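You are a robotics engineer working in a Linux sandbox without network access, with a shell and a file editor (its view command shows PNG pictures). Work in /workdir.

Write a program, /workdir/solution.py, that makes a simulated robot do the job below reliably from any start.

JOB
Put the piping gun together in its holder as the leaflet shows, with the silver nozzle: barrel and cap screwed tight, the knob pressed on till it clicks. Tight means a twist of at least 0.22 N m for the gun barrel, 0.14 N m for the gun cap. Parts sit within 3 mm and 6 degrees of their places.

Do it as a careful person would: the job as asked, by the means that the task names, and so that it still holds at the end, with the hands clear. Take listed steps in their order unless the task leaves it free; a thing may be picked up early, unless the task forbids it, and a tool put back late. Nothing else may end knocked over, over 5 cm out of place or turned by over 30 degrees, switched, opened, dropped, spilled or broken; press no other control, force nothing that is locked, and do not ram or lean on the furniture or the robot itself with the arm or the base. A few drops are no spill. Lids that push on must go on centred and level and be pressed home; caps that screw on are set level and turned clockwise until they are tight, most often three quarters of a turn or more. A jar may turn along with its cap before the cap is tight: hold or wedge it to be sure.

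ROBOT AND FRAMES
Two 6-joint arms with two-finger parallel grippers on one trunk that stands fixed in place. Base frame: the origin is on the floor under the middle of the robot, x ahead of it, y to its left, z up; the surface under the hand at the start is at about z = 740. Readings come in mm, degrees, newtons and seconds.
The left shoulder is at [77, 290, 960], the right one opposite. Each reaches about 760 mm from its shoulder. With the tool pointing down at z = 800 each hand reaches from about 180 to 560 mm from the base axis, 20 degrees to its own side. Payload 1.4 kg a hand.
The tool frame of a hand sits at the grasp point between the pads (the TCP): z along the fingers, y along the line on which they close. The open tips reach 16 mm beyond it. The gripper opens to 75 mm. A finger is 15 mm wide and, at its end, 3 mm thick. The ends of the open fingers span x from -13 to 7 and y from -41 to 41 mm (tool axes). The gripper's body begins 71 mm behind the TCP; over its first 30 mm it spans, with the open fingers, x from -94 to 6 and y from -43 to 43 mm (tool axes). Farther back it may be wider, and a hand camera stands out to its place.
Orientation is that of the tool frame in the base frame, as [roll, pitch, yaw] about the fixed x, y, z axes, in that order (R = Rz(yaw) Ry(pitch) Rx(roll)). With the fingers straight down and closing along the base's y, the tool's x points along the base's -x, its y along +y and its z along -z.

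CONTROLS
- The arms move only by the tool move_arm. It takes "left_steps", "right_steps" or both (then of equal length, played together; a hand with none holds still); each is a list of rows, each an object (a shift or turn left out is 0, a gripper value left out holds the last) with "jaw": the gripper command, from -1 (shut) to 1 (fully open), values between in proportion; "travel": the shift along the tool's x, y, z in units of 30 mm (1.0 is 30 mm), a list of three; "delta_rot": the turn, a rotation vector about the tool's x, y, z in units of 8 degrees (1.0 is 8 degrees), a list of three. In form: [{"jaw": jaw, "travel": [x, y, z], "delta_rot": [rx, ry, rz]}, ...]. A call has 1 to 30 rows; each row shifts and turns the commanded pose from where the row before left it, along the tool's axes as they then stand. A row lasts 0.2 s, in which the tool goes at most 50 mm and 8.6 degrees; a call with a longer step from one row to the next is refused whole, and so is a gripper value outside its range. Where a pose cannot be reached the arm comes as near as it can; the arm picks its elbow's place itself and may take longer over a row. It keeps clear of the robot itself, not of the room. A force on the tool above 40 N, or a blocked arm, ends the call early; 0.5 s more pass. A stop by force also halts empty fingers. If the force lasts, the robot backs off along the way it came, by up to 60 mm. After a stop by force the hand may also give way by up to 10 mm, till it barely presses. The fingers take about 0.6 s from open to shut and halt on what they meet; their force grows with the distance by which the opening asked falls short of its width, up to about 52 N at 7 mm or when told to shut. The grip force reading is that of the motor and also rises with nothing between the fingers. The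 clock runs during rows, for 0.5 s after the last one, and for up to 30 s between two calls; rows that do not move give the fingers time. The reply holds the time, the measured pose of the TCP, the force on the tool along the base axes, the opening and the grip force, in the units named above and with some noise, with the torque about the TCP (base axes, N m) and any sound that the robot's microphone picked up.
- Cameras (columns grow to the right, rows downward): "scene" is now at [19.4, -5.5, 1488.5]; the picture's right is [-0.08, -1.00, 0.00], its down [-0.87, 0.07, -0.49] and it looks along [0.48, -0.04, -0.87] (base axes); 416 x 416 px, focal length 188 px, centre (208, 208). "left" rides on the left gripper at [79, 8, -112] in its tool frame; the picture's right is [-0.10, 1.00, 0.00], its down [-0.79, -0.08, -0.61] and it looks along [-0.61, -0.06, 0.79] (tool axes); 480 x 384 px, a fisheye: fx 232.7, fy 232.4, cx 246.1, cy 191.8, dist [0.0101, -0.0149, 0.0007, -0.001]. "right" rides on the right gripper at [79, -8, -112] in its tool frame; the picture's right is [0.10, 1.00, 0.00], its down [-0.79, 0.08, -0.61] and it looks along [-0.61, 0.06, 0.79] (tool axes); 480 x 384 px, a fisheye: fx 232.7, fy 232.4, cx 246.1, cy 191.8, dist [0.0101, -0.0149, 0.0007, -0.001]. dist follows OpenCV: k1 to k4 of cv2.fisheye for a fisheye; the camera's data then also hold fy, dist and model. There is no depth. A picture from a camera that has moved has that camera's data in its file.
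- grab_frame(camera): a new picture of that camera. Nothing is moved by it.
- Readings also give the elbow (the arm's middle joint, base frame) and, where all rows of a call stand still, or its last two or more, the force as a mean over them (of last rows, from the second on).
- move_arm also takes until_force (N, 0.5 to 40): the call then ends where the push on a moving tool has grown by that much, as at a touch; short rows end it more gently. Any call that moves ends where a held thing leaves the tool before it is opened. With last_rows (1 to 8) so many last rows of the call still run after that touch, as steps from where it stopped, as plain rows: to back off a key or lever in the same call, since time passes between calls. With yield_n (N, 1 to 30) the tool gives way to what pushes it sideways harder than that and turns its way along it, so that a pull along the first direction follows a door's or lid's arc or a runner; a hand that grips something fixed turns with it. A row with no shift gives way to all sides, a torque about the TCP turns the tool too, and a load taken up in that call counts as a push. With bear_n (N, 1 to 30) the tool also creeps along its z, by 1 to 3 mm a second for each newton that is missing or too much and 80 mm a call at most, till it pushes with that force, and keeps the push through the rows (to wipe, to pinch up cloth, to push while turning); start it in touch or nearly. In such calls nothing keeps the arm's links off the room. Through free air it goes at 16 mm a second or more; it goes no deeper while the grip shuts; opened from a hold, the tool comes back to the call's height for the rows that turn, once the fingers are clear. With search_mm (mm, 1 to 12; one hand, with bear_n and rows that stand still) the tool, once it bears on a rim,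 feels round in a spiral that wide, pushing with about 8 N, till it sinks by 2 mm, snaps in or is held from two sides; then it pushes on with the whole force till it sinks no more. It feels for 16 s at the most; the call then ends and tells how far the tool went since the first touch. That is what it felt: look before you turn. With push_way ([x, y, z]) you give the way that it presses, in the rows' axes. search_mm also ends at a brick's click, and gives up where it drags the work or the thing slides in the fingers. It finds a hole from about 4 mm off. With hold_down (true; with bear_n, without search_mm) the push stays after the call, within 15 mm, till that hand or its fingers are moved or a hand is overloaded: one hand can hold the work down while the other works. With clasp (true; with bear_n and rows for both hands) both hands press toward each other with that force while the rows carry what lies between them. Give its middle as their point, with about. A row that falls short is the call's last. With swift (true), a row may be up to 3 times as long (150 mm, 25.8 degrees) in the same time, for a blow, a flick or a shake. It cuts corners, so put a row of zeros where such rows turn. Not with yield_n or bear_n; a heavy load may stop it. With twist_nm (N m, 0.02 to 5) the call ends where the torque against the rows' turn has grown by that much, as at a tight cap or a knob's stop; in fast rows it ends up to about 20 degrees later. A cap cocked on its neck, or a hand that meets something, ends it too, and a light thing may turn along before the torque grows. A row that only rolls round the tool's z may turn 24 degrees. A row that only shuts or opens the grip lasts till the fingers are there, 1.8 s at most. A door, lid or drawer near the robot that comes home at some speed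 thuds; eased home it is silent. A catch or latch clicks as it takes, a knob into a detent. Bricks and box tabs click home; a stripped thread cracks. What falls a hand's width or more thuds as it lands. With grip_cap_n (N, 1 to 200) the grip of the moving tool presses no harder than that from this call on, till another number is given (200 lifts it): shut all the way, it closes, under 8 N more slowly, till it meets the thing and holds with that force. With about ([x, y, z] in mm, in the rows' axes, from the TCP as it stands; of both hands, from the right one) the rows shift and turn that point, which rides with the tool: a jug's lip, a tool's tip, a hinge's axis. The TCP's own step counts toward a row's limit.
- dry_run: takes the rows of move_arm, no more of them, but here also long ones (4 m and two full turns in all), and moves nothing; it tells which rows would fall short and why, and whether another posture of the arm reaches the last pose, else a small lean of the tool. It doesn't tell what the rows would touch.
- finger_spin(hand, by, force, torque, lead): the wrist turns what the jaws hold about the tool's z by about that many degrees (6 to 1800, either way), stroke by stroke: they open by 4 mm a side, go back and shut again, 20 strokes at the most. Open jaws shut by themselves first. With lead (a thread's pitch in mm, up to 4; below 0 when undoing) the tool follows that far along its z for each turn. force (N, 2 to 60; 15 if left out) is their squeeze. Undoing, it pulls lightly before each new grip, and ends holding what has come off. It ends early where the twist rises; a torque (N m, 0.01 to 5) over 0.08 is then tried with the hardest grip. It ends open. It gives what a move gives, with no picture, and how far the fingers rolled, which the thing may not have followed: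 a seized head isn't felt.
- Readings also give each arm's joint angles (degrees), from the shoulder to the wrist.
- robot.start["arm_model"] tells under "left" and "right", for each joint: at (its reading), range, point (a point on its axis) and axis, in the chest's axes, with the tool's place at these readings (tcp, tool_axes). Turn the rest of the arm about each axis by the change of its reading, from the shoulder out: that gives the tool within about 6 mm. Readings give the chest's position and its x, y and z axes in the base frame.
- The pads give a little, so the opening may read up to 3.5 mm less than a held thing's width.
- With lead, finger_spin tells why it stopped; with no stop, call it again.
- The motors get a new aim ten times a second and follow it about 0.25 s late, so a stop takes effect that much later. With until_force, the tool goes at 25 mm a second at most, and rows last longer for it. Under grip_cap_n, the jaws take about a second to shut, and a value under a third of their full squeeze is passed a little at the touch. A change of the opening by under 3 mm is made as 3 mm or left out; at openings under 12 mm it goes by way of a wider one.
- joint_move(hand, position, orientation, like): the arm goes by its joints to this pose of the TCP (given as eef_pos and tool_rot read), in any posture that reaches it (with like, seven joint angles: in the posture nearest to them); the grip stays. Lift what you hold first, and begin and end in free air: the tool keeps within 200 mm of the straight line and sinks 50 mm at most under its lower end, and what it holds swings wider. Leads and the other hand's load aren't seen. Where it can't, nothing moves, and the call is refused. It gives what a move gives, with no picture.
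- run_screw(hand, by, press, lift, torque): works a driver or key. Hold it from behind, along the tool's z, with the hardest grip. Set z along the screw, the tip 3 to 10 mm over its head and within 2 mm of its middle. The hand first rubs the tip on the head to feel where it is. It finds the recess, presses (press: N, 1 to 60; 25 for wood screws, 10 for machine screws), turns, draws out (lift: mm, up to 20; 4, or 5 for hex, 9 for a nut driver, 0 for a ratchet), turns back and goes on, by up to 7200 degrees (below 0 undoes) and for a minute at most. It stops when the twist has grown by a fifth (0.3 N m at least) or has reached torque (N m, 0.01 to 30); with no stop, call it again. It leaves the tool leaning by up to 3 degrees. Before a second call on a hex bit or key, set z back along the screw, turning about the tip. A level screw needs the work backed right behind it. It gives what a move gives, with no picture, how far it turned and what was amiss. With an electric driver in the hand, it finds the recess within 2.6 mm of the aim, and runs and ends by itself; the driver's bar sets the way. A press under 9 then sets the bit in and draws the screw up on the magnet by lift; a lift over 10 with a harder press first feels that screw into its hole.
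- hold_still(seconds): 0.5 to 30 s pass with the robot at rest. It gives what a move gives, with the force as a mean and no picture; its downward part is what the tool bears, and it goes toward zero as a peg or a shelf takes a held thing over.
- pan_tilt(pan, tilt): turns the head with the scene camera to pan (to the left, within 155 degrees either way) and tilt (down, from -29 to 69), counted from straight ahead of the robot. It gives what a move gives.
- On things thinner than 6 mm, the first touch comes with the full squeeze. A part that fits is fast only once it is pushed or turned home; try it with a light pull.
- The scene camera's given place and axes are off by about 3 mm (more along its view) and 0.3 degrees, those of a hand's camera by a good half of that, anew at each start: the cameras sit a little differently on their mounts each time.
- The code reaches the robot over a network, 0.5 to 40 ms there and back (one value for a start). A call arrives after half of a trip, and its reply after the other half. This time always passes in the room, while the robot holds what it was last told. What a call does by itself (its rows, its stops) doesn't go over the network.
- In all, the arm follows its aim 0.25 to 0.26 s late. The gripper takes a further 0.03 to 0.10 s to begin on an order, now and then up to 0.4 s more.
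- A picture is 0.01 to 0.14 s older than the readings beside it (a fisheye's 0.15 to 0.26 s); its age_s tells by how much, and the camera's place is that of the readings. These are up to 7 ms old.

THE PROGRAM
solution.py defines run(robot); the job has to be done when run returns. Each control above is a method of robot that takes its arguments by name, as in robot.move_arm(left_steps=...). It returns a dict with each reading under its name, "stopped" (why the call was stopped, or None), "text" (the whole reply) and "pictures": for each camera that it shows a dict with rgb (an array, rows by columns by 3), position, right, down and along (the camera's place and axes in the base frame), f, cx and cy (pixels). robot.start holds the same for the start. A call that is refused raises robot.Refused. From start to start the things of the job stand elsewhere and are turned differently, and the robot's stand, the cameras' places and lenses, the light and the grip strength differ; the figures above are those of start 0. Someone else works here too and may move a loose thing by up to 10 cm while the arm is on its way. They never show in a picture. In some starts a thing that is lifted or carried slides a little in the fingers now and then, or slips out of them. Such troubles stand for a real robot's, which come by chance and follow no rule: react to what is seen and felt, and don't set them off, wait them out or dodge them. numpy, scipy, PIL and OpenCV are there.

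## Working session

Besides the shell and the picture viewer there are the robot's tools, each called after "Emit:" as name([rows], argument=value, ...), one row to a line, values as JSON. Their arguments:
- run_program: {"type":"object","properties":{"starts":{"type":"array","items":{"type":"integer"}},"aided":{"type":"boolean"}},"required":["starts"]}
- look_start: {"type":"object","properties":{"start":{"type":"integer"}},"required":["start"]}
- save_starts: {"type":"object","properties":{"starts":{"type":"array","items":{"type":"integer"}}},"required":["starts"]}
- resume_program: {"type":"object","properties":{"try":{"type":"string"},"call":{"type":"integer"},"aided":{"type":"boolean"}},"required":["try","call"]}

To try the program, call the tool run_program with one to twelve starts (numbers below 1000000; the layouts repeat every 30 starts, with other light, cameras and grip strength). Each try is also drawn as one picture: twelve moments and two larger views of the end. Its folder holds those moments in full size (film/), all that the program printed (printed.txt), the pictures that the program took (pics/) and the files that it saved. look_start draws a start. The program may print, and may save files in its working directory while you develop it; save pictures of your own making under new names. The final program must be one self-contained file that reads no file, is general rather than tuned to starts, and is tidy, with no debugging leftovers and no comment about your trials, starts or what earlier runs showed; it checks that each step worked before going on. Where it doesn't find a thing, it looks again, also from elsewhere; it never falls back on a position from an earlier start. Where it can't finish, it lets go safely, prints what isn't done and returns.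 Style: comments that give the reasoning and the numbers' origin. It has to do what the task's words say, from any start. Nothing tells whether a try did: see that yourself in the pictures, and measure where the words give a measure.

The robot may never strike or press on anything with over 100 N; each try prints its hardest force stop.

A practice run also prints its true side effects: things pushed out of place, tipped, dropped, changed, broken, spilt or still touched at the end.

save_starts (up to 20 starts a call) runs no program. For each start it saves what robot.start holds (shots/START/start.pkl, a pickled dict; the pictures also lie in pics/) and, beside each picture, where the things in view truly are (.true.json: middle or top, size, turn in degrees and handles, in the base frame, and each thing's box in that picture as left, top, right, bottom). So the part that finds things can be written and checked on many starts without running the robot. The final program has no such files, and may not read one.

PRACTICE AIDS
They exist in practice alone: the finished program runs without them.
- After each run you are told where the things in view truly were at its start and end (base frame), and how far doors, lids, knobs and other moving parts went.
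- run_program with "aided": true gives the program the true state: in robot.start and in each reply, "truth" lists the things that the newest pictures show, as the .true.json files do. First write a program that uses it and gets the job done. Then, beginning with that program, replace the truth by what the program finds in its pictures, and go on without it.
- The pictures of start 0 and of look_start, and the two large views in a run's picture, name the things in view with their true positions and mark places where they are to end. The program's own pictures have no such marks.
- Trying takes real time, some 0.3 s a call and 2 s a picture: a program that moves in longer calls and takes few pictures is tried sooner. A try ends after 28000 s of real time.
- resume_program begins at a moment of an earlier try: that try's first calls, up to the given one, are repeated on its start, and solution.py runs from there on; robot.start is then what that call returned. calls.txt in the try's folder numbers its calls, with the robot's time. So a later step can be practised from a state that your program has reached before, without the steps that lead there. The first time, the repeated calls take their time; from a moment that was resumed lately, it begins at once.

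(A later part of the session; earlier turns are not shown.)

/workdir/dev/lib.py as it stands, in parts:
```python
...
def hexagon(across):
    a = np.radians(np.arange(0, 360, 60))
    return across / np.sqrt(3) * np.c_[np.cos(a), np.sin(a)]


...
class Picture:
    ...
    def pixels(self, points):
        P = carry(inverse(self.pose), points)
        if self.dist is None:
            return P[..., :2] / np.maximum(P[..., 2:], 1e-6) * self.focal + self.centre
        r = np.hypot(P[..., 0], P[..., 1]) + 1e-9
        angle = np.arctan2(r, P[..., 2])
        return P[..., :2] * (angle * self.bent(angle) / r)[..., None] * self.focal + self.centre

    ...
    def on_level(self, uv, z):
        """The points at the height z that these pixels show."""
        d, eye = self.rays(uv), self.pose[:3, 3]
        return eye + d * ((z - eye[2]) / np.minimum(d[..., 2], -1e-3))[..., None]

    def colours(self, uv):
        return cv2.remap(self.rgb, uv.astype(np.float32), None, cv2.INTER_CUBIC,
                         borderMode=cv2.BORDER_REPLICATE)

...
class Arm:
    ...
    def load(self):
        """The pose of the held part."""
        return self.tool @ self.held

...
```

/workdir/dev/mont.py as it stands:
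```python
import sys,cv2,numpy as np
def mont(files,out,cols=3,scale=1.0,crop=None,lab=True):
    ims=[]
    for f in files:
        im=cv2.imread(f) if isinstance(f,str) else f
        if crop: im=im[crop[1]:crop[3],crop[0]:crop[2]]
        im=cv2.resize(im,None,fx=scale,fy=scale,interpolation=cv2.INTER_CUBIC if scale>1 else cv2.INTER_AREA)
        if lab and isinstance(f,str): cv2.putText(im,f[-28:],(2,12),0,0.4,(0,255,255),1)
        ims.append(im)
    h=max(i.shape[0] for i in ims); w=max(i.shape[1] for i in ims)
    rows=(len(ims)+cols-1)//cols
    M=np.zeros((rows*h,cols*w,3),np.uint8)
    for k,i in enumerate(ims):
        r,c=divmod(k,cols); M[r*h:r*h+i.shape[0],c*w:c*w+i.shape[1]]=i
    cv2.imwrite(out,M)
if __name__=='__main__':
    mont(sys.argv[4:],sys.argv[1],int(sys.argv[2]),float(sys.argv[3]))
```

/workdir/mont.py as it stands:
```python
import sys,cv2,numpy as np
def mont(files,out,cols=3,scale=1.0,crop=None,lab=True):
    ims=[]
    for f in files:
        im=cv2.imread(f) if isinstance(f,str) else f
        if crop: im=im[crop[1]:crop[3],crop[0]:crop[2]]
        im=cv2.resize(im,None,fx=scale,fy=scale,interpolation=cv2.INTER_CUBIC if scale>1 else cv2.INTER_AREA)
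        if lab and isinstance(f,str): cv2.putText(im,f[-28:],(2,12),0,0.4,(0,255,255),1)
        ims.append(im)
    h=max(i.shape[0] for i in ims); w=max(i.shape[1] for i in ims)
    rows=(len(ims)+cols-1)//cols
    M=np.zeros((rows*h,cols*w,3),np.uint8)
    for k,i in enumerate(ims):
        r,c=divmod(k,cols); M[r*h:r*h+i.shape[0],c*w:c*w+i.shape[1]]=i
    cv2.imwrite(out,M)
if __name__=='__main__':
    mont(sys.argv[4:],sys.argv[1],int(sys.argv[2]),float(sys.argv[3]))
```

Emit:
run_program(starts=[30,31,32,33,34,35,36,37,38,39,40,41], aided=true)

```text
start 30: the program ran to its end; ended at 10 s after 6 calls; force stops 0; side effects: none; picture: runs/009_start30/film.png
truly, at the start (base frame, mm): gun collar middle [531.0, 153.0, 752.0], turned -13.0 degrees; round nozzle middle [599.0, 1.0, 757.0], turned -54.0 degrees; gun plunger middle [312.0, -96.0, 807.0], turned -128.0 degrees; dose sleeve middle [398.0, -134.0, 751.0], turned -141.0 degrees; gun barrel middle [290.0, 85.0, 760.0], turned -85.0 degrees; gun cap middle [374.0, -243.0, 749.0], turned 12.0 degrees; gun knob middle [538.0, -53.0, 752.0], turned -97.0 degrees; star nozzle middle [425.0, 154.0, 762.0], turned -90.0 degrees; nozzle block middle [425.0, 190.0, 750.0], turned -90.0 degrees; mill crank middle [340.0, 490.0, 749.0], turned 0.0 degrees
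truly, at the end (base frame, mm): gun collar middle [531.0, 153.0, 752.0], turned -13.0 degrees; round nozzle middle [599.0, 1.0, 757.0], turned -54.0 degrees; gun plunger middle [312.0, -96.0, 807.0], turned -128.0 degrees; dose sleeve middle [398.0, -134.0, 751.0], turned -141.0 degrees; gun barrel middle [290.0, 85.0, 760.0], turned -85.0 degrees; gun cap middle [374.0, -243.0, 749.0], turned 12.0 degrees; gun knob middle [538.0, -53.0, 752.0], turned -97.0 degrees; thumb nut middle [330.0, 575.0, 748.0], turned -90.0 degrees; mill crank middle [340.0, 490.0, 749.0], turned 0.0 degrees; thumb nut middle [330.0, 635.0, 748.0], turned -90.0 degrees; long shaft roller middle [453.0, 532.0, 770.0], turned 16.0 degrees; roller rest middle [495.0, 555.0, 747.0], turned -90.0 degrees; short shaft roller middle [537.0, 555.0, 770.0], turned 1.0 degrees; nozzle block middle [425.0, 190.0, 750.0], turned -90.0 degrees

start 31: the program ran to its end; ended at 10 s after 6 calls; force stops 0; side effects: none; picture: runs/009_start31/film.png
truly, at the start (base frame, mm): gun collar middle [217.0, 272.0, 752.0], turned 170.0 degrees; round nozzle middle [509.0, -23.0, 757.0], turned 4.0 degrees; gun plunger middle [281.0, -94.0, 807.0], turned -115.0 degrees; dose sleeve middle [270.0, -40.0, 751.0], turned 147.0 degrees; gun barrel middle [463.0, -159.0, 760.0], turned 36.0 degrees; gun cap middle [344.0, -234.0, 749.0], turned 108.0 degrees; gun knob middle [289.0, 146.0, 752.0], turned -38.0 degrees; star nozzle middle [375.0, 204.0, 762.0], turned -90.0 degrees; nozzle block middle [375.0, 240.0, 750.0], turned -90.0 degrees; leaflet middle [697.0, 108.0, 873.0], turned -90.0 degrees
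truly, at the end (base frame, mm): gun collar middle [217.0, 272.0, 752.0], turned 170.0 degrees; round nozzle middle [509.0, -23.0, 757.0], turned 4.0 degrees; gun plunger middle [281.0, -94.0, 807.0], turned -115.0 degrees; dose sleeve middle [270.0, -40.0, 751.0], turned 147.0 degrees; gun barrel middle [463.0, -159.0, 760.0], turned 36.0 degrees; gun cap middle [344.0, -234.0, 749.0], turned 108.0 degrees; gun knob middle [289.0, 146.0, 752.0], turned -38.0 degrees; mill crank middle [290.0, 540.0, 749.0], turned 0.0 degrees; thumb nut middle [280.0, 625.0, 748.0], turned -90.0 degrees; long shaft roller middle [403.0, 582.0, 770.0], turned 16.0 degrees; thumb nut middle [280.0, 685.0, 748.0], turned -90.0 degrees; roller rest middle [445.0, 605.0, 747.0], turned -90.0 degrees; short shaft roller middle [487.0, 605.0, 770.0], turned 1.0 degrees; nozzle block middle [375.0, 240.0, 750.0], turned -90.0 degrees; star nozzle middle [375.0, 204.0, 762.0], turned -90.0 degrees

start 32: the program ran to its end; ended at 11 s after 6 calls; force stops 0; side effects: none; picture: runs/009_start32/film.png
truly, at the start (base frame, mm): gun collar middle [373.0, -8.0, 752.0], turned 73.0 degrees; round nozzle middle [576.0, 298.0, 757.0], turned -15.0 degrees; gun plunger middle [437.0, -147.0, 807.0], turned 70.0 degrees; dose sleeve middle [283.0, -126.0, 751.0], turned -35.0 degrees; gun barrel middle [360.0, 206.0, 760.0], turned -125.0 degrees; gun cap middle [573.0, 93.0, 749.0], turned -10.0 degrees; gun knob middle [370.0, -184.0, 752.0], turned -70.0 degrees; star nozzle middle [475.0, 154.0, 762.0], turned -90.0 degrees; nozzle block middle [475.0, 190.0, 750.0], turned -90.0 degrees; mill crank middle [390.0, 490.0, 749.0], turned 0.0 degrees
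truly, at the end (base frame, mm): gun collar middle [373.0, -8.0, 752.0], turned 73.0 degrees; round nozzle middle [576.0, 298.0, 757.0], turned -15.0 degrees; gun plunger middle [437.0, -147.0, 807.0], turned 70.0 degrees; dose sleeve middle [283.0, -126.0, 751.0], turned -35.0 degrees; gun barrel middle [360.0, 206.0, 760.0], turned -125.0 degrees; gun cap middle [573.0, 93.0, 749.0], turned -10.0 degrees; gun knob middle [370.0, -184.0, 752.0], turned -70.0 degrees; thumb nut middle [380.0, 575.0, 748.0], turned -90.0 degrees; mill crank middle [390.0, 490.0, 749.0], turned 0.0 degrees; thumb nut middle [380.0, 635.0, 748.0], turned -90.0 degrees; long shaft roller middle [503.0, 532.0, 770.0], turned 16.0 degrees; roller rest middle [545.0, 555.0, 747.0], turned -90.0 degrees; short shaft roller middle [587.0, 555.0, 770.0], turned 1.0 degrees

start 33: the program ran to its end; ended at 9 s after 6 calls; force stops 0; side effects: none; picture: runs/009_start33/film.png
truly, at the start (base frame, mm): gun collar middle [289.0, 327.0, 752.0], turned -89.0 degrees; round nozzle middle [257.0, -18.0, 757.0], turned -74.0 degrees; gun plunger middle [463.0, -245.0, 807.0], turned 172.0 degrees; dose sleeve middle [222.0, -92.0, 751.0], turned 59.0 degrees; gun barrel middle [529.0, 105.0, 760.0], turned 64.0 degrees; gun cap middle [402.0, -128.0, 749.0], turned -121.0 degrees; gun knob middle [280.0, 187.0, 752.0], turned 20.0 degrees; star nozzle middle [375.0, 204.0, 762.0], turned -90.0 degrees; nozzle block middle [375.0, 240.0, 750.0], turned -90.0 degrees; mill crank middle [290.0, 540.0, 749.0], turned 0.0 degrees
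truly, at the end (base frame, mm): gun collar middle [289.0, 327.0, 752.0], turned -89.0 degrees; round nozzle middle [257.0, -18.0, 757.0], turned -74.0 degrees; gun plunger middle [463.0, -245.0, 807.0], turned 172.0 degrees; dose sleeve middle [222.0, -92.0, 751.0], turned 59.0 degrees; gun barrel middle [529.0, 105.0, 760.0], turned 64.0 degrees; gun cap middle [402.0, -128.0, 749.0], turned -121.0 degrees; gun knob middle [280.0, 187.0, 752.0], turned 20.0 degrees; mill crank middle [290.0, 540.0, 749.0], turned 0.0 degrees; thumb nut middle [280.0, 625.0, 748.0], turned -90.0 degrees; long shaft roller middle [403.0, 582.0, 770.0], turned 16.0 degrees; thumb nut middle [280.0, 685.0, 748.0], turned -90.0 degrees; roller rest middle [445.0, 605.0, 747.0], turned -90.0 degrees; short shaft roller middle [487.0, 605.0, 770.0], turned 1.0 degrees; nozzle block middle [375.0, 240.0, 750.0], turned -90.0 degrees; star nozzle middle [375.0, 204.0, 762.0], turned -90.0 degrees

start 34: the program ran to its end; ended at 11 s after 6 calls; force stops 0; side effects: none; picture: runs/009_start34/film.png
truly, at the start (base frame, mm): gun collar middle [294.0, 83.0, 752.0], turned -58.0 degrees; round nozzle middle [525.0, 166.0, 757.0], turned -180.0 degrees; gun plunger middle [583.0, 40.0, 807.0], turned 57.0 degrees; dose sleeve middle [365.0, 102.0, 751.0], turned -136.0 degrees; gun barrel middle [399.0, -90.0, 760.0], turned -151.0 degrees; gun cap middle [542.0, -197.0, 749.0], turned 71.0 degrees; gun knob middle [311.0, -234.0, 752.0], turned -17.0 degrees; star nozzle middle [425.0, 204.0, 762.0], turned -90.0 degrees; nozzle block middle [425.0, 240.0, 750.0], turned -90.0 degrees
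truly, at the end (base frame, mm): gun collar middle [294.0, 83.0, 752.0], turned -58.0 degrees; round nozzle middle [525.0, 166.0, 757.0], turned -180.0 degrees; gun plunger middle [583.0, 40.0, 807.0], turned 57.0 degrees; dose sleeve middle [365.0, 102.0, 751.0], turned -136.0 degrees; gun barrel middle [399.0, -90.0, 760.0], turned -151.0 degrees; gun cap middle [542.0, -197.0, 749.0], turned 71.0 degrees; gun knob middle [311.0, -234.0, 752.0], turned -17.0 degrees; mill crank middle [340.0, 540.0, 749.0], turned 0.0 degrees; thumb nut middle [330.0, 625.0, 748.0], turned -90.0 degrees; thumb nut middle [330.0, 685.0, 748.0], turned -90.0 degrees; long shaft roller middle [453.0, 582.0, 770.0], turned 16.0 degrees; roller rest middle [495.0, 605.0, 747.0], turned -90.0 degrees; short shaft roller middle [537.0, 605.0, 770.0], turned 1.0 degrees; nozzle block middle [425.0, 240.0, 750.0], turned -90.0 degrees; star nozzle middle [425.0, 204.0, 762.0], turned -90.0 degrees

start 35: the program ran to its end; ended at 9 s after 6 calls; force stops 0; side effects: none; picture: runs/009_start35/film.png
truly, at the start (base frame, mm): gun collar middle [473.0, 388.0, 752.0], turned 59.0 degrees; round nozzle middle [256.0, 192.0, 757.0], turned -68.0 degrees; gun plunger middle [524.0, 190.0, 807.0], turned -43.0 degrees; dose sleeve middle [507.0, -225.0, 751.0], turned -170.0 degrees; gun barrel middle [418.0, -23.0, 760.0], turned 22.0 degrees; gun cap middle [502.0, -72.0, 749.0], turned -131.0 degrees; gun knob middle [520.0, 109.0, 752.0], turned 130.0 degrees; nozzle block middle [375.0, 240.0, 750.0], turned -90.0 degrees; star nozzle middle [375.0, 204.0, 762.0], turned -90.0 degrees; mill crank middle [290.0, 540.0, 749.0], turned 0.0 degrees; long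 shaft roller middle [403.0, 582.0, 770.0], turned 16.0 degrees; short shaft roller middle [487.0, 605.0, 770.0], turned 1.0 degrees; roller rest middle [445.0, 605.0, 747.0], turned -90.0 degrees; thumb nut middle [280.0, 625.0, 748.0], turned -90.0 degrees; thumb nut middle [280.0, 685.0, 748.0], turned -90.0 degrees
truly, at the end (base frame, mm): gun collar middle [473.0, 388.0, 752.0], turned 59.0 degrees; round nozzle middle [256.0, 192.0, 757.0], turned -68.0 degrees; gun plunger middle [524.0, 190.0, 807.0], turned -43.0 degrees; dose sleeve middle [507.0, -225.0, 751.0], turned -170.0 degrees; gun barrel middle [418.0, -23.0, 760.0], turned 22.0 degrees; gun cap middle [502.0, -72.0, 749.0], turned -131.0 degrees; gun knob middle [520.0, 109.0, 752.0], turned 130.0 degrees; mill crank middle [290.0, 540.0, 749.0], turned 0.0 degrees; thumb nut middle [280.0, 625.0, 748.0], turned -90.0 degrees; long shaft roller middle [403.0, 582.0, 770.0], turned 16.0 degrees; thumb nut middle [280.0, 685.0, 748.0], turned -90.0 degrees; roller rest middle [445.0, 605.0, 747.0], turned -90.0 degrees; short shaft roller middle [487.0, 605.0, 770.0], turned 1.0 degrees; nozzle block middle [375.0, 240.0, 750.0], turned -90.0 degrees; star nozzle middle [375.0, 204.0, 762.0], turned -90.0 degrees

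start 36: the program ran to its end; ended at 11 s after 6 calls; force stops 0; side effects: none; picture: runs/009_start36/film.png
truly, at the start (base frame, mm): gun collar middle [259.0, 166.0, 752.0], turned -59.0 degrees; round nozzle middle [587.0, 93.0, 757.0], turned 11.0 degrees; gun plunger middle [295.0, -152.0, 807.0], turned 18.0 degrees; dose sleeve middle [408.0, -85.0, 751.0], turned -145.0 degrees; gun barrel middle [565.0, -38.0, 760.0], turned 59.0 degrees; gun cap middle [526.0, -134.0, 749.0], turned 13.0 degrees; gun knob middle [261.0, 25.0, 752.0], turned 96.0 degrees; star nozzle middle [425.0, 154.0, 762.0], turned -90.0 degrees; nozzle block middle [425.0, 190.0, 750.0], turned -90.0 degrees; mill crank middle [340.0, 490.0, 749.0], turned 0.0 degrees
truly, at the end (base frame, mm): gun collar middle [259.0, 166.0, 752.0], turned -59.0 degrees; round nozzle middle [587.0, 93.0, 757.0], turned 11.0 degrees; gun plunger middle [295.0, -152.0, 807.0], turned 18.0 degrees; dose sleeve middle [408.0, -85.0, 751.0], turned -145.0 degrees; gun barrel middle [565.0, -38.0, 760.0], turned 59.0 degrees; gun cap middle [526.0, -134.0, 749.0], turned 13.0 degrees; gun knob middle [261.0, 25.0, 752.0], turned 96.0 degrees; thumb nut middle [330.0, 575.0, 748.0], turned -90.0 degrees; mill crank middle [340.0, 490.0, 749.0], turned 0.0 degrees; thumb nut middle [330.0, 635.0, 748.0], turned -90.0 degrees; long shaft roller middle [453.0, 532.0, 770.0], turned 16.0 degrees; roller rest middle [495.0, 555.0, 747.0], turned -90.0 degrees; short shaft roller middle [537.0, 555.0, 770.0], turned 1.0 degrees; nozzle block middle [425.0, 190.0, 750.0], turned -90.0 degrees

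start 37: the program ran to its end; ended at 11 s after 6 calls; force stops 0; side effects: none; picture: runs/009_start37/film.png
truly, at the start (base frame, mm): gun collar middle [226.0, 4.0, 752.0], turned 164.0 degrees; round nozzle middle [237.0, -82.0, 757.0], turned 139.0 degrees; gun plunger middle [546.0, -50.0, 807.0], turned -179.0 degrees; dose sleeve middle [528.0, -148.0, 751.0], turned 116.0 degrees; gun barrel middle [444.0, -11.0, 760.0], turned 101.0 degrees; gun cap middle [432.0, -193.0, 749.0], turned 106.0 degrees; gun knob middle [562.0, -248.0, 752.0], turned 5.0 degrees; star nozzle middle [375.0, 104.0, 762.0], turned -90.0 degrees; nozzle block middle [375.0, 140.0, 750.0], turned -90.0 degrees; mill crank middle [290.0, 440.0, 749.0], turned 0.0 degrees; leaflet middle [723.0, -13.0, 873.0], turned -89.0 degrees
truly, at the end (base frame, mm): gun collar middle [226.0, 4.0, 752.0], turned 164.0 degrees; round nozzle middle [237.0, -82.0, 757.0], turned 139.0 degrees; gun plunger middle [546.0, -50.0, 807.0], turned -179.0 degrees; dose sleeve middle [528.0, -148.0, 751.0], turned 116.0 degrees; gun barrel middle [444.0, -11.0, 760.0], turned 101.0 degrees; gun cap middle [432.0, -193.0, 749.0], turned 106.0 degrees; gun knob middle [562.0, -248.0, 752.0], turned 5.0 degrees; thumb nut middle [280.0, 525.0, 748.0], turned -90.0 degrees; mill crank middle [290.0, 440.0, 749.0], turned 0.0 degrees; thumb nut middle [280.0, 585.0, 748.0], turned -90.0 degrees; long shaft roller middle [403.0, 482.0, 770.0], turned 16.0 degrees; roller rest middle [445.0, 505.0, 747.0], turned -90.0 degrees; short shaft roller middle [487.0, 505.0, 770.0], turned 1.0 degrees; flour drawer middle [315.0, 870.0, 761.0], turned -90.0 degrees

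start 38: the program ran to its end; ended at 13 s after 6 calls; force stops 0; side effects: none; picture: runs/009_start38/film.png
truly, at the start (base frame, mm): gun collar middle [445.0, -259.0, 752.0], turned 130.0 degrees; round nozzle middle [287.0, 34.0, 757.0], turned 157.0 degrees; gun plunger middle [352.0, -321.0, 807.0], turned 87.0 degrees; dose sleeve middle [476.0, -331.0, 751.0], turned -121.0 degrees; gun barrel middle [529.0, -64.0, 760.0], turned -120.0 degrees; gun cap middle [245.0, -160.0, 749.0], turned 40.0 degrees; gun knob middle [365.0, -234.0, 752.0], turned 94.0 degrees; star nozzle middle [375.0, 54.0, 762.0], turned -90.0 degrees; nozzle block middle [375.0, 90.0, 750.0], turned -90.0 degrees
truly, at the end (base frame, mm): gun collar middle [445.0, -259.0, 752.0], turned 130.0 degrees; round nozzle middle [287.0, 34.0, 757.0], turned 157.0 degrees; gun plunger middle [352.0, -321.0, 807.0], turned 87.0 degrees; dose sleeve middle [476.0, -331.0, 751.0], turned -121.0 degrees; gun barrel middle [529.0, -64.0, 760.0], turned -120.0 degrees; gun cap middle [245.0, -160.0, 749.0], turned 40.0 degrees; gun knob middle [365.0, -234.0, 752.0], turned 94.0 degrees; thumb nut middle [280.0, 535.0, 748.0], turned -90.0 degrees; thumb nut middle [280.0, 475.0, 748.0], turned -90.0 degrees; mill crank middle [290.0, 390.0, 749.0], turned 0.0 degrees; long shaft roller middle [403.0, 432.0, 770.0], turned 16.0 degrees; roller rest middle [445.0, 455.0, 747.0], turned -90.0 degrees; short shaft roller middle [487.0, 455.0, 770.0], turned 1.0 degrees; flour drawer middle [315.0, 820.0, 761.0], turned -90.0 degrees

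start 39: the program ran to its end; ended at 9 s after 6 calls; force stops 0; side effects: none; picture: runs/009_start39/film.png
truly, at the start (base frame, mm): gun collar middle [326.0, 135.0, 752.0], turned -37.0 degrees; round nozzle middle [478.0, 406.0, 757.0], turned -23.0 degrees; gun plunger middle [591.0, 44.0, 807.0], turned -58.0 degrees; dose sleeve middle [279.0, -107.0, 751.0], turned 172.0 degrees; gun barrel middle [349.0, 249.0, 760.0], turned -102.0 degrees; gun cap middle [519.0, -56.0, 749.0], turned 168.0 degrees; gun knob middle [282.0, -25.0, 752.0], turned -149.0 degrees; star nozzle middle [425.0, 204.0, 762.0], turned -90.0 degrees; nozzle block middle [425.0, 240.0, 750.0], turned -90.0 degrees; mill crank middle [340.0, 540.0, 749.0], turned 0.0 degrees
truly, at the end (base frame, mm): gun collar middle [326.0, 135.0, 752.0], turned -37.0 degrees; round nozzle middle [478.0, 406.0, 757.0], turned -23.0 degrees; gun plunger middle [591.0, 44.0, 807.0], turned -58.0 degrees; dose sleeve middle [279.0, -107.0, 751.0], turned 172.0 degrees; gun barrel middle [349.0, 249.0, 760.0], turned -102.0 degrees; gun cap middle [519.0, -56.0, 749.0], turned 168.0 degrees; gun knob middle [282.0, -25.0, 752.0], turned -149.0 degrees; mill crank middle [340.0, 540.0, 749.0], turned 0.0 degrees; thumb nut middle [330.0, 625.0, 748.0], turned -90.0 degrees; thumb nut middle [330.0, 685.0, 748.0], turned -90.0 degrees; long shaft roller middle [453.0, 582.0, 770.0], turned 16.0 degrees; roller rest middle [495.0, 605.0, 747.0], turned -90.0 degrees; short shaft roller middle [537.0, 605.0, 770.0], turned 1.0 degrees; nozzle block middle [425.0, 240.0, 750.0], turned -90.0 degrees; star nozzle middle [425.0, 204.0, 762.0], turned -90.0 degrees

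start 40: the program ran to its end; ended at 9 s after 6 calls; force stops 0; side effects: none; picture: runs/009_start40/film.png
truly, at the start (base frame, mm): gun collar middle [302.0, -204.0, 752.0], turned -85.0 degrees; round nozzle middle [264.0, 28.0, 757.0], turned 122.0 degrees; gun plunger middle [350.0, -108.0, 807.0], turned -93.0 degrees; dose sleeve middle [500.0, -109.0, 751.0], turned -106.0 degrees; gun barrel middle [535.0, 138.0, 760.0], turned 64.0 degrees; gun cap middle [593.0, 15.0, 749.0], turned 126.0 degrees; gun knob middle [568.0, -193.0, 752.0], turned 169.0 degrees; mill crank middle [340.0, 440.0, 749.0], turned 0.0 degrees; thumb nut middle [330.0, 525.0, 748.0], turned -90.0 degrees; long shaft roller middle [453.0, 482.0, 770.0], turned 16.0 degrees; thumb nut middle [330.0, 585.0, 748.0], turned -90.0 degrees; roller rest middle [495.0, 505.0, 747.0], turned -90.0 degrees; short shaft roller middle [537.0, 505.0, 770.0], turned 1.0 degrees; nozzle block middle [425.0, 140.0, 750.0], turned -90.0 degrees; star nozzle middle [425.0, 104.0, 762.0], turned -90.0 degrees
truly, at the end (base frame, mm): gun collar middle [302.0, -204.0, 752.0], turned -85.0 degrees; round nozzle middle [264.0, 28.0, 757.0], turned 122.0 degrees; gun plunger middle [350.0, -108.0, 807.0], turned -93.0 degrees; dose sleeve middle [500.0, -109.0, 751.0], turned -106.0 degrees; gun barrel middle [535.0, 138.0, 760.0], turned 64.0 degrees; gun cap middle [593.0, 15.0, 749.0], turned 126.0 degrees; gun knob middle [568.0, -193.0, 752.0], turned 169.0 degrees; thumb nut middle [330.0, 525.0, 748.0], turned -90.0 degrees; thumb nut middle [330.0, 585.0, 748.0], turned -90.0 degrees; mill crank middle [340.0, 440.0, 749.0], turned 0.0 degrees; long shaft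 roller middle [453.0, 482.0, 770.0], turned 16.0 degrees; roller rest middle [495.0, 505.0, 747.0], turned -90.0 degrees; short shaft roller middle [537.0, 505.0, 770.0], turned 1.0 degrees

start 41: the program ran to its end; ended at 11 s after 6 calls; force stops 0; side effects: none; picture: runs/009_start41/film.png
truly, at the start (base frame, mm): gun collar middle [331.0, 44.0, 752.0], turned 161.0 degrees; round nozzle middle [515.0, 209.0, 757.0], turned 72.0 degrees; gun plunger middle [310.0, -246.0, 807.0], turned 75.0 degrees; dose sleeve middle [469.0, -241.0, 751.0], turned 70.0 degrees; gun barrel middle [552.0, -47.0, 760.0], turned 85.0 degrees; gun cap middle [620.0, -240.0, 749.0], turned 33.0 degrees; gun knob middle [308.0, -80.0, 752.0], turned 116.0 degrees; star nozzle middle [425.0, 154.0, 762.0], turned -90.0 degrees; nozzle block middle [425.0, 190.0, 750.0], turned -90.0 degrees
truly, at the end (base frame, mm): gun collar middle [331.0, 44.0, 752.0], turned 161.0 degrees; round nozzle middle [515.0, 209.0, 757.0], turned 72.0 degrees; gun plunger middle [310.0, -246.0, 807.0], turned 75.0 degrees; dose sleeve middle [469.0, -241.0, 751.0], turned 70.0 degrees; gun barrel middle [552.0, -47.0, 760.0], turned 85.0 degrees; gun cap middle [620.0, -240.0, 749.0], turned 33.0 degrees; gun knob middle [308.0, -80.0, 752.0], turned 116.0 degrees; mill crank middle [340.0, 490.0, 749.0], turned 0.0 degrees; thumb nut middle [330.0, 575.0, 748.0], turned -90.0 degrees; thumb nut middle [330.0, 635.0, 748.0], turned -90.0 degrees; long shaft roller middle [453.0, 532.0, 770.0], turned 16.0 degrees; roller rest middle [495.0, 555.0, 747.0], turned -90.0 degrees; short shaft roller middle [537.0, 555.0, 770.0], turned 1.0 degrees; nozzle block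 middle [425.0, 190.0, 750.0], turned -90.0 degrees
```

```bash
cd /workdir; cat > /tmp/a.py <<'E'
import sys,pickle,time;sys.path.insert(0,'dev')
from lib import *
from mont import mont
out=[]
for k in (30,32,35,38):
    d,t=pickle.load(open(f'runs/009_start{k}/scene.pkl','rb'));print(k,d['f'],d['position'])
    out.append(cv2.resize(d['rgb'][90:290,40:340,::-1],None,fx=3,fy=3,interpolation=cv2.INTER_CUBIC))
mont(out,'v/a.png',2)
E
python /tmp/a.py
```

```text
30 158.4 [2.5100e+01 1.0000e-01 1.4944e+03]
32 182.2 [  25.    -0.  1494.2]
35 198.1 [  25.     0.  1494.3]
38 156.5 [ 2.5000e+01 -1.0000e-01  1.4944e+03]
```

View /workdir/v/a.png

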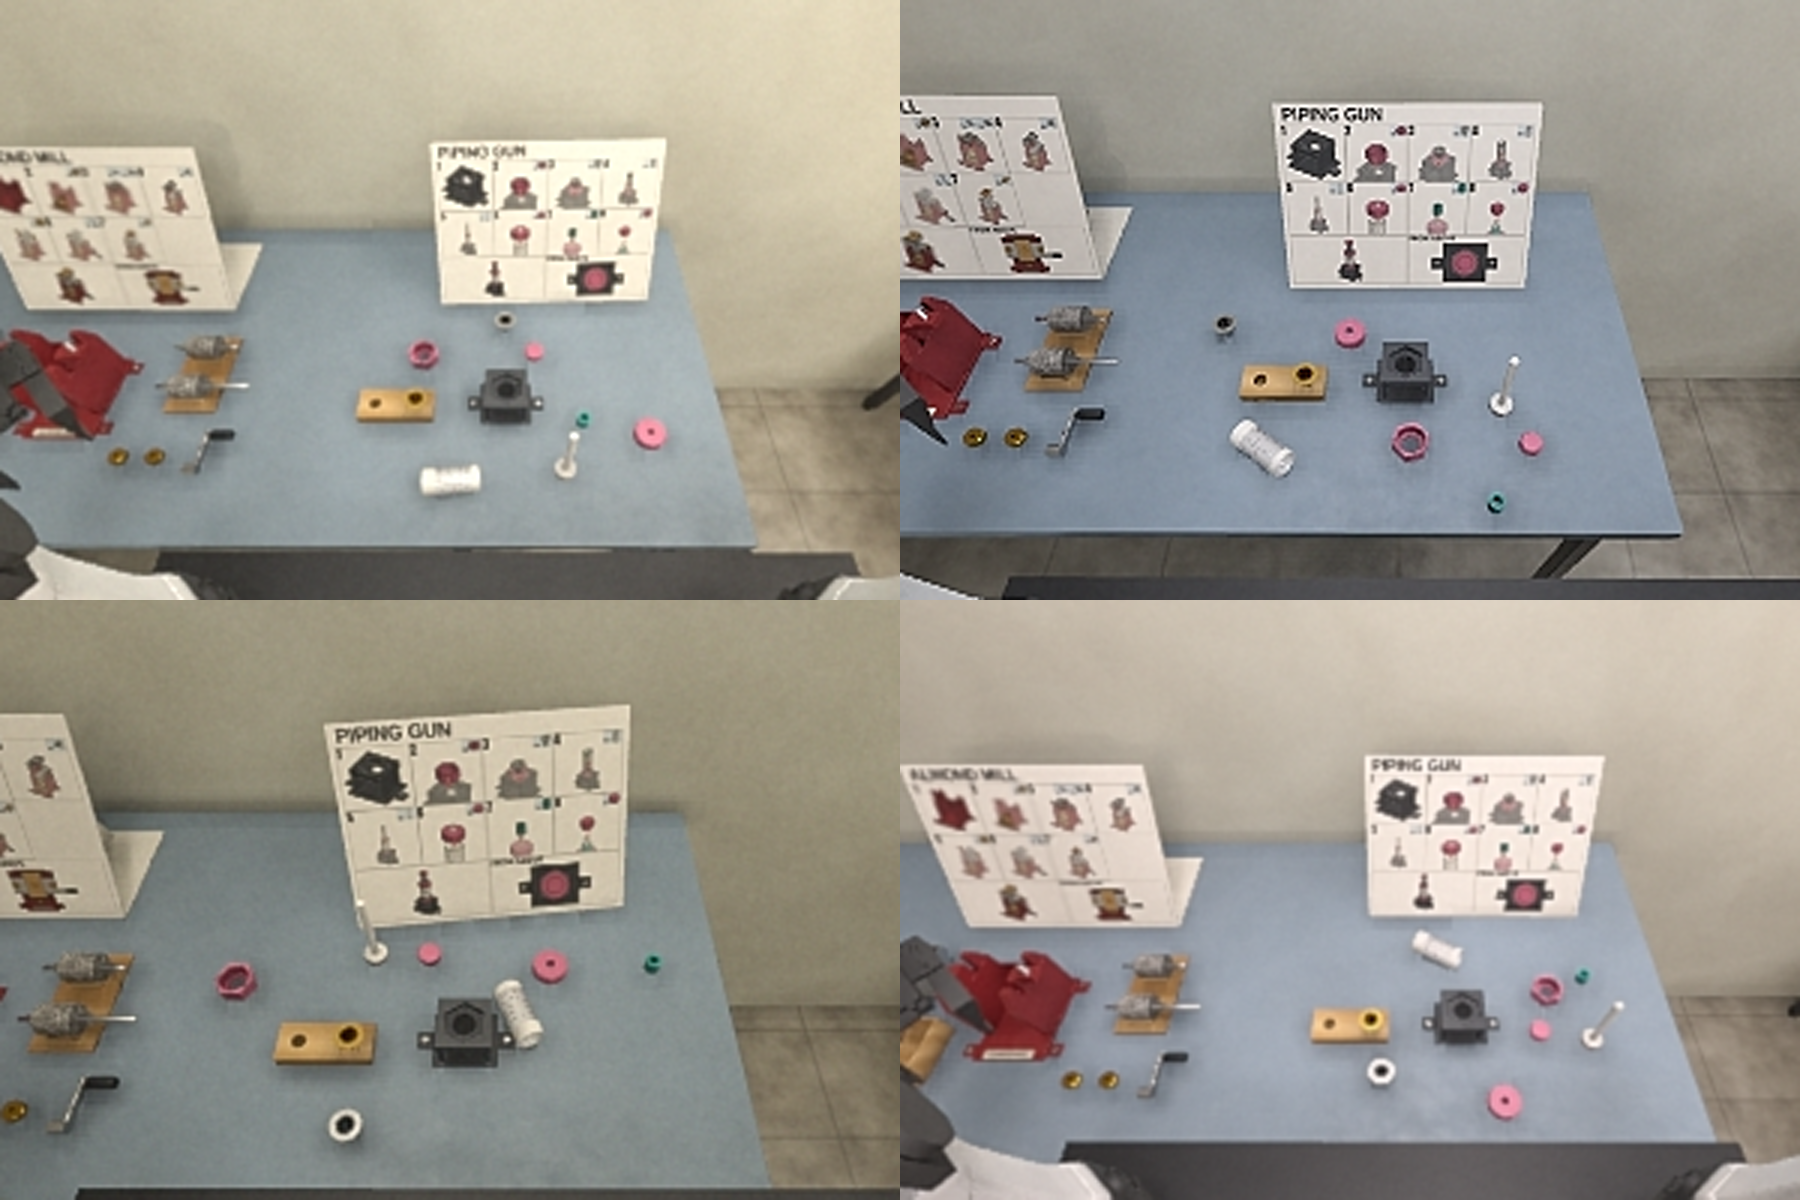

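```bash
cd /workdir; cat > dev/scenes.py <<'E'
import pickle,json,glob,numpy as np
TRUE=dict(collar='gun collar',nozzle='round nozzle',barrel='gun barrel',plunger='gun plunger',cap='gun cap',sleeve='dose sleeve',knob='gun knob')
def truth(k):
    T={}
    for f in glob.glob(f'/workdir/shots/{k%30}/pics/*.true.json'):
        for t in json.load(open(f))['things']:T[t['name']]=t
    return T
def scenes():
    for f in sorted(glob.glob('/workdir/runs/*/scene.pkl')):
        k=int(f.split('start')[1].split('/')[0]);yield k,pickle.load(open(f,'rb'))[0],truth(k)
E
cat > /tmp/a.py <<'E'
import sys,pickle,time;sys.path.insert(0,'dev')
from lib import *
from scenes import *
np.set_printoptions(precision=2,suppress=True,linewidth=200)
S={}
for k,d,T in scenes():
    p=Picture(d);v,u=np.indices(p.usable.shape);W=p.on_level(np.dstack([u,v]),740)
    L=np.log(p.rgb+4);m=(abs(W[...,0]-400)<180)&(abs(W[...,1])<300);L-=np.median(L[m],0)
    F=np.dstack([L.mean(-1),L[...,0]-L[...,1],L[...,2]-L[...,1]]);p.rgb=F
    def add(n,P):S.setdefault(n,[]).append(p.colours(p.pixels(np.array(P,float).reshape(1,-1,3)))[0].mean(0))
    c=lambda n:np.array(T[TRUE.get(n,n)]['centre']);ring=lambda r,z:np.c_[hexagon(r*3**.5),[z]*6]
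    add('cap',c('cap')+ring(15,9));add('knob',c('knob')+[0,0,10]);add('collar',c('collar')+ring(23,10));add('collarhole',c('collar')+[0,0,-3]);add('sleeve',c('sleeve')+ring(8,8))
    add('barrel',c('barrel')+ring(10,8));add('piston',c('plunger')+ring(11,-57));add('rod',c('plunger')+[[0,0,z] for z in(-20,0,20,40)])
    add('bore',c('nozzle')+[0,0,16]);add('flange',c('nozzle')+ring(16,16));add('nozzle_out',c('nozzle')+ring(32,0));b=c('nozzle block');add('wood',b+[0,0,10]);add('holder',b+[10,-190,48]+ring(28,0));add('gold',b+[0,-36,28]+ring(16,0))
    S.setdefault('table_sd',[]).append(1.5*np.median(abs(F[m]),0));add('floor',[400,-700,740]);add('table_far',[700,300,740]);add('table_side',[300,-380,740])
for n,v in S.items():v=np.array(v);print('%-11s'%n,v.mean(0),v.min(0),v.max(0))
import collections
for k in range(30):
    T=truth(k)
    if 'leaflet' in T:print(k,np.array(T['leaflet']['centre'])-T['nozzle block']['centre'],T['leaflet']['size'],T['leaflet']['yaw'],end=';')
E
python /tmp/a.py
```

```text
cap         [0.09 0.52 0.1 ] [0.04 0.45 0.08] [0.13 0.6  0.12]
knob        [0.08 0.53 0.1 ] [0.03 0.43 0.07] [0.12 0.62 0.15]
collar      [-0.17  0.4   0.07] [-0.38  0.29  0.04] [-0.04  0.55  0.13]
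collarhole  [-0.46  0.14  0.03] [-0.66 -0.02 -0.  ] [-0.32  0.47  0.1 ]
sleeve      [-0.33 -0.41 -0.07] [-0.52 -0.62 -0.1 ] [-0.12 -0.25 -0.04]
barrel      [ 0.29  0.09 -0.06] [ 0.22  0.06 -0.08] [ 0.35  0.1  -0.04]
piston      [ 0.23  0.09 -0.08] [ 0.08  0.07 -0.1 ] [ 0.34  0.1  -0.06]
rod         [-0.05  0.06 -0.07] [-0.21  0.04 -0.09] [ 0.18  0.1  -0.03]
bore        [-1.55  0.07 -0.12] [-2.73 -0.18 -0.43] [-0.76  0.32  0.01]
flange      [ 0.11  0.07 -0.07] [-0.44  0.05 -0.1 ] [ 0.57  0.1  -0.04]
nozzle_out  [-0.08 -0.   -0.01] [-0.18 -0.01 -0.02] [0.04 0.01 0.01]
wood        [ 0.04  0.26 -0.41] [-0.03  0.24 -0.45] [ 0.09  0.29 -0.38]
holder      [-0.71  0.05 -0.03] [-0.94  0.   -0.06] [-0.57  0.07  0.01]
gold        [-0.15  0.25 -0.62] [-0.4   0.18 -0.86] [ 0.14  0.31 -0.45]
table_sd    [0.05 0.01 0.01] [0.03 0.01 0.01] [0.08 0.03 0.02]
floor       [-0.78  0.14 -0.2 ] [-1.49  0.11 -0.23] [-0.46  0.17 -0.13]
table_far   [ 0.02  0.01 -0.02] [-0.11 -0.02 -0.12] [0.37 0.1  0.01]
table_side  [-0.11  0.08 -0.1 ] [-0.36 -0.01 -0.21] [0.04 0.13 0.01]
1 [ 322. -132.  123.] [420.0, 193.0, 265.0] -90.0;21 [ 271. -301.  123.] [420.0, 193.0, 265.0] -94.0;23 [ 341. -306.  123.] [420.0, 193.0, 265.0] -92.0;26 [ 316. -300.  123.] [420.0, 193.0, 265.0] -87.0;
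```

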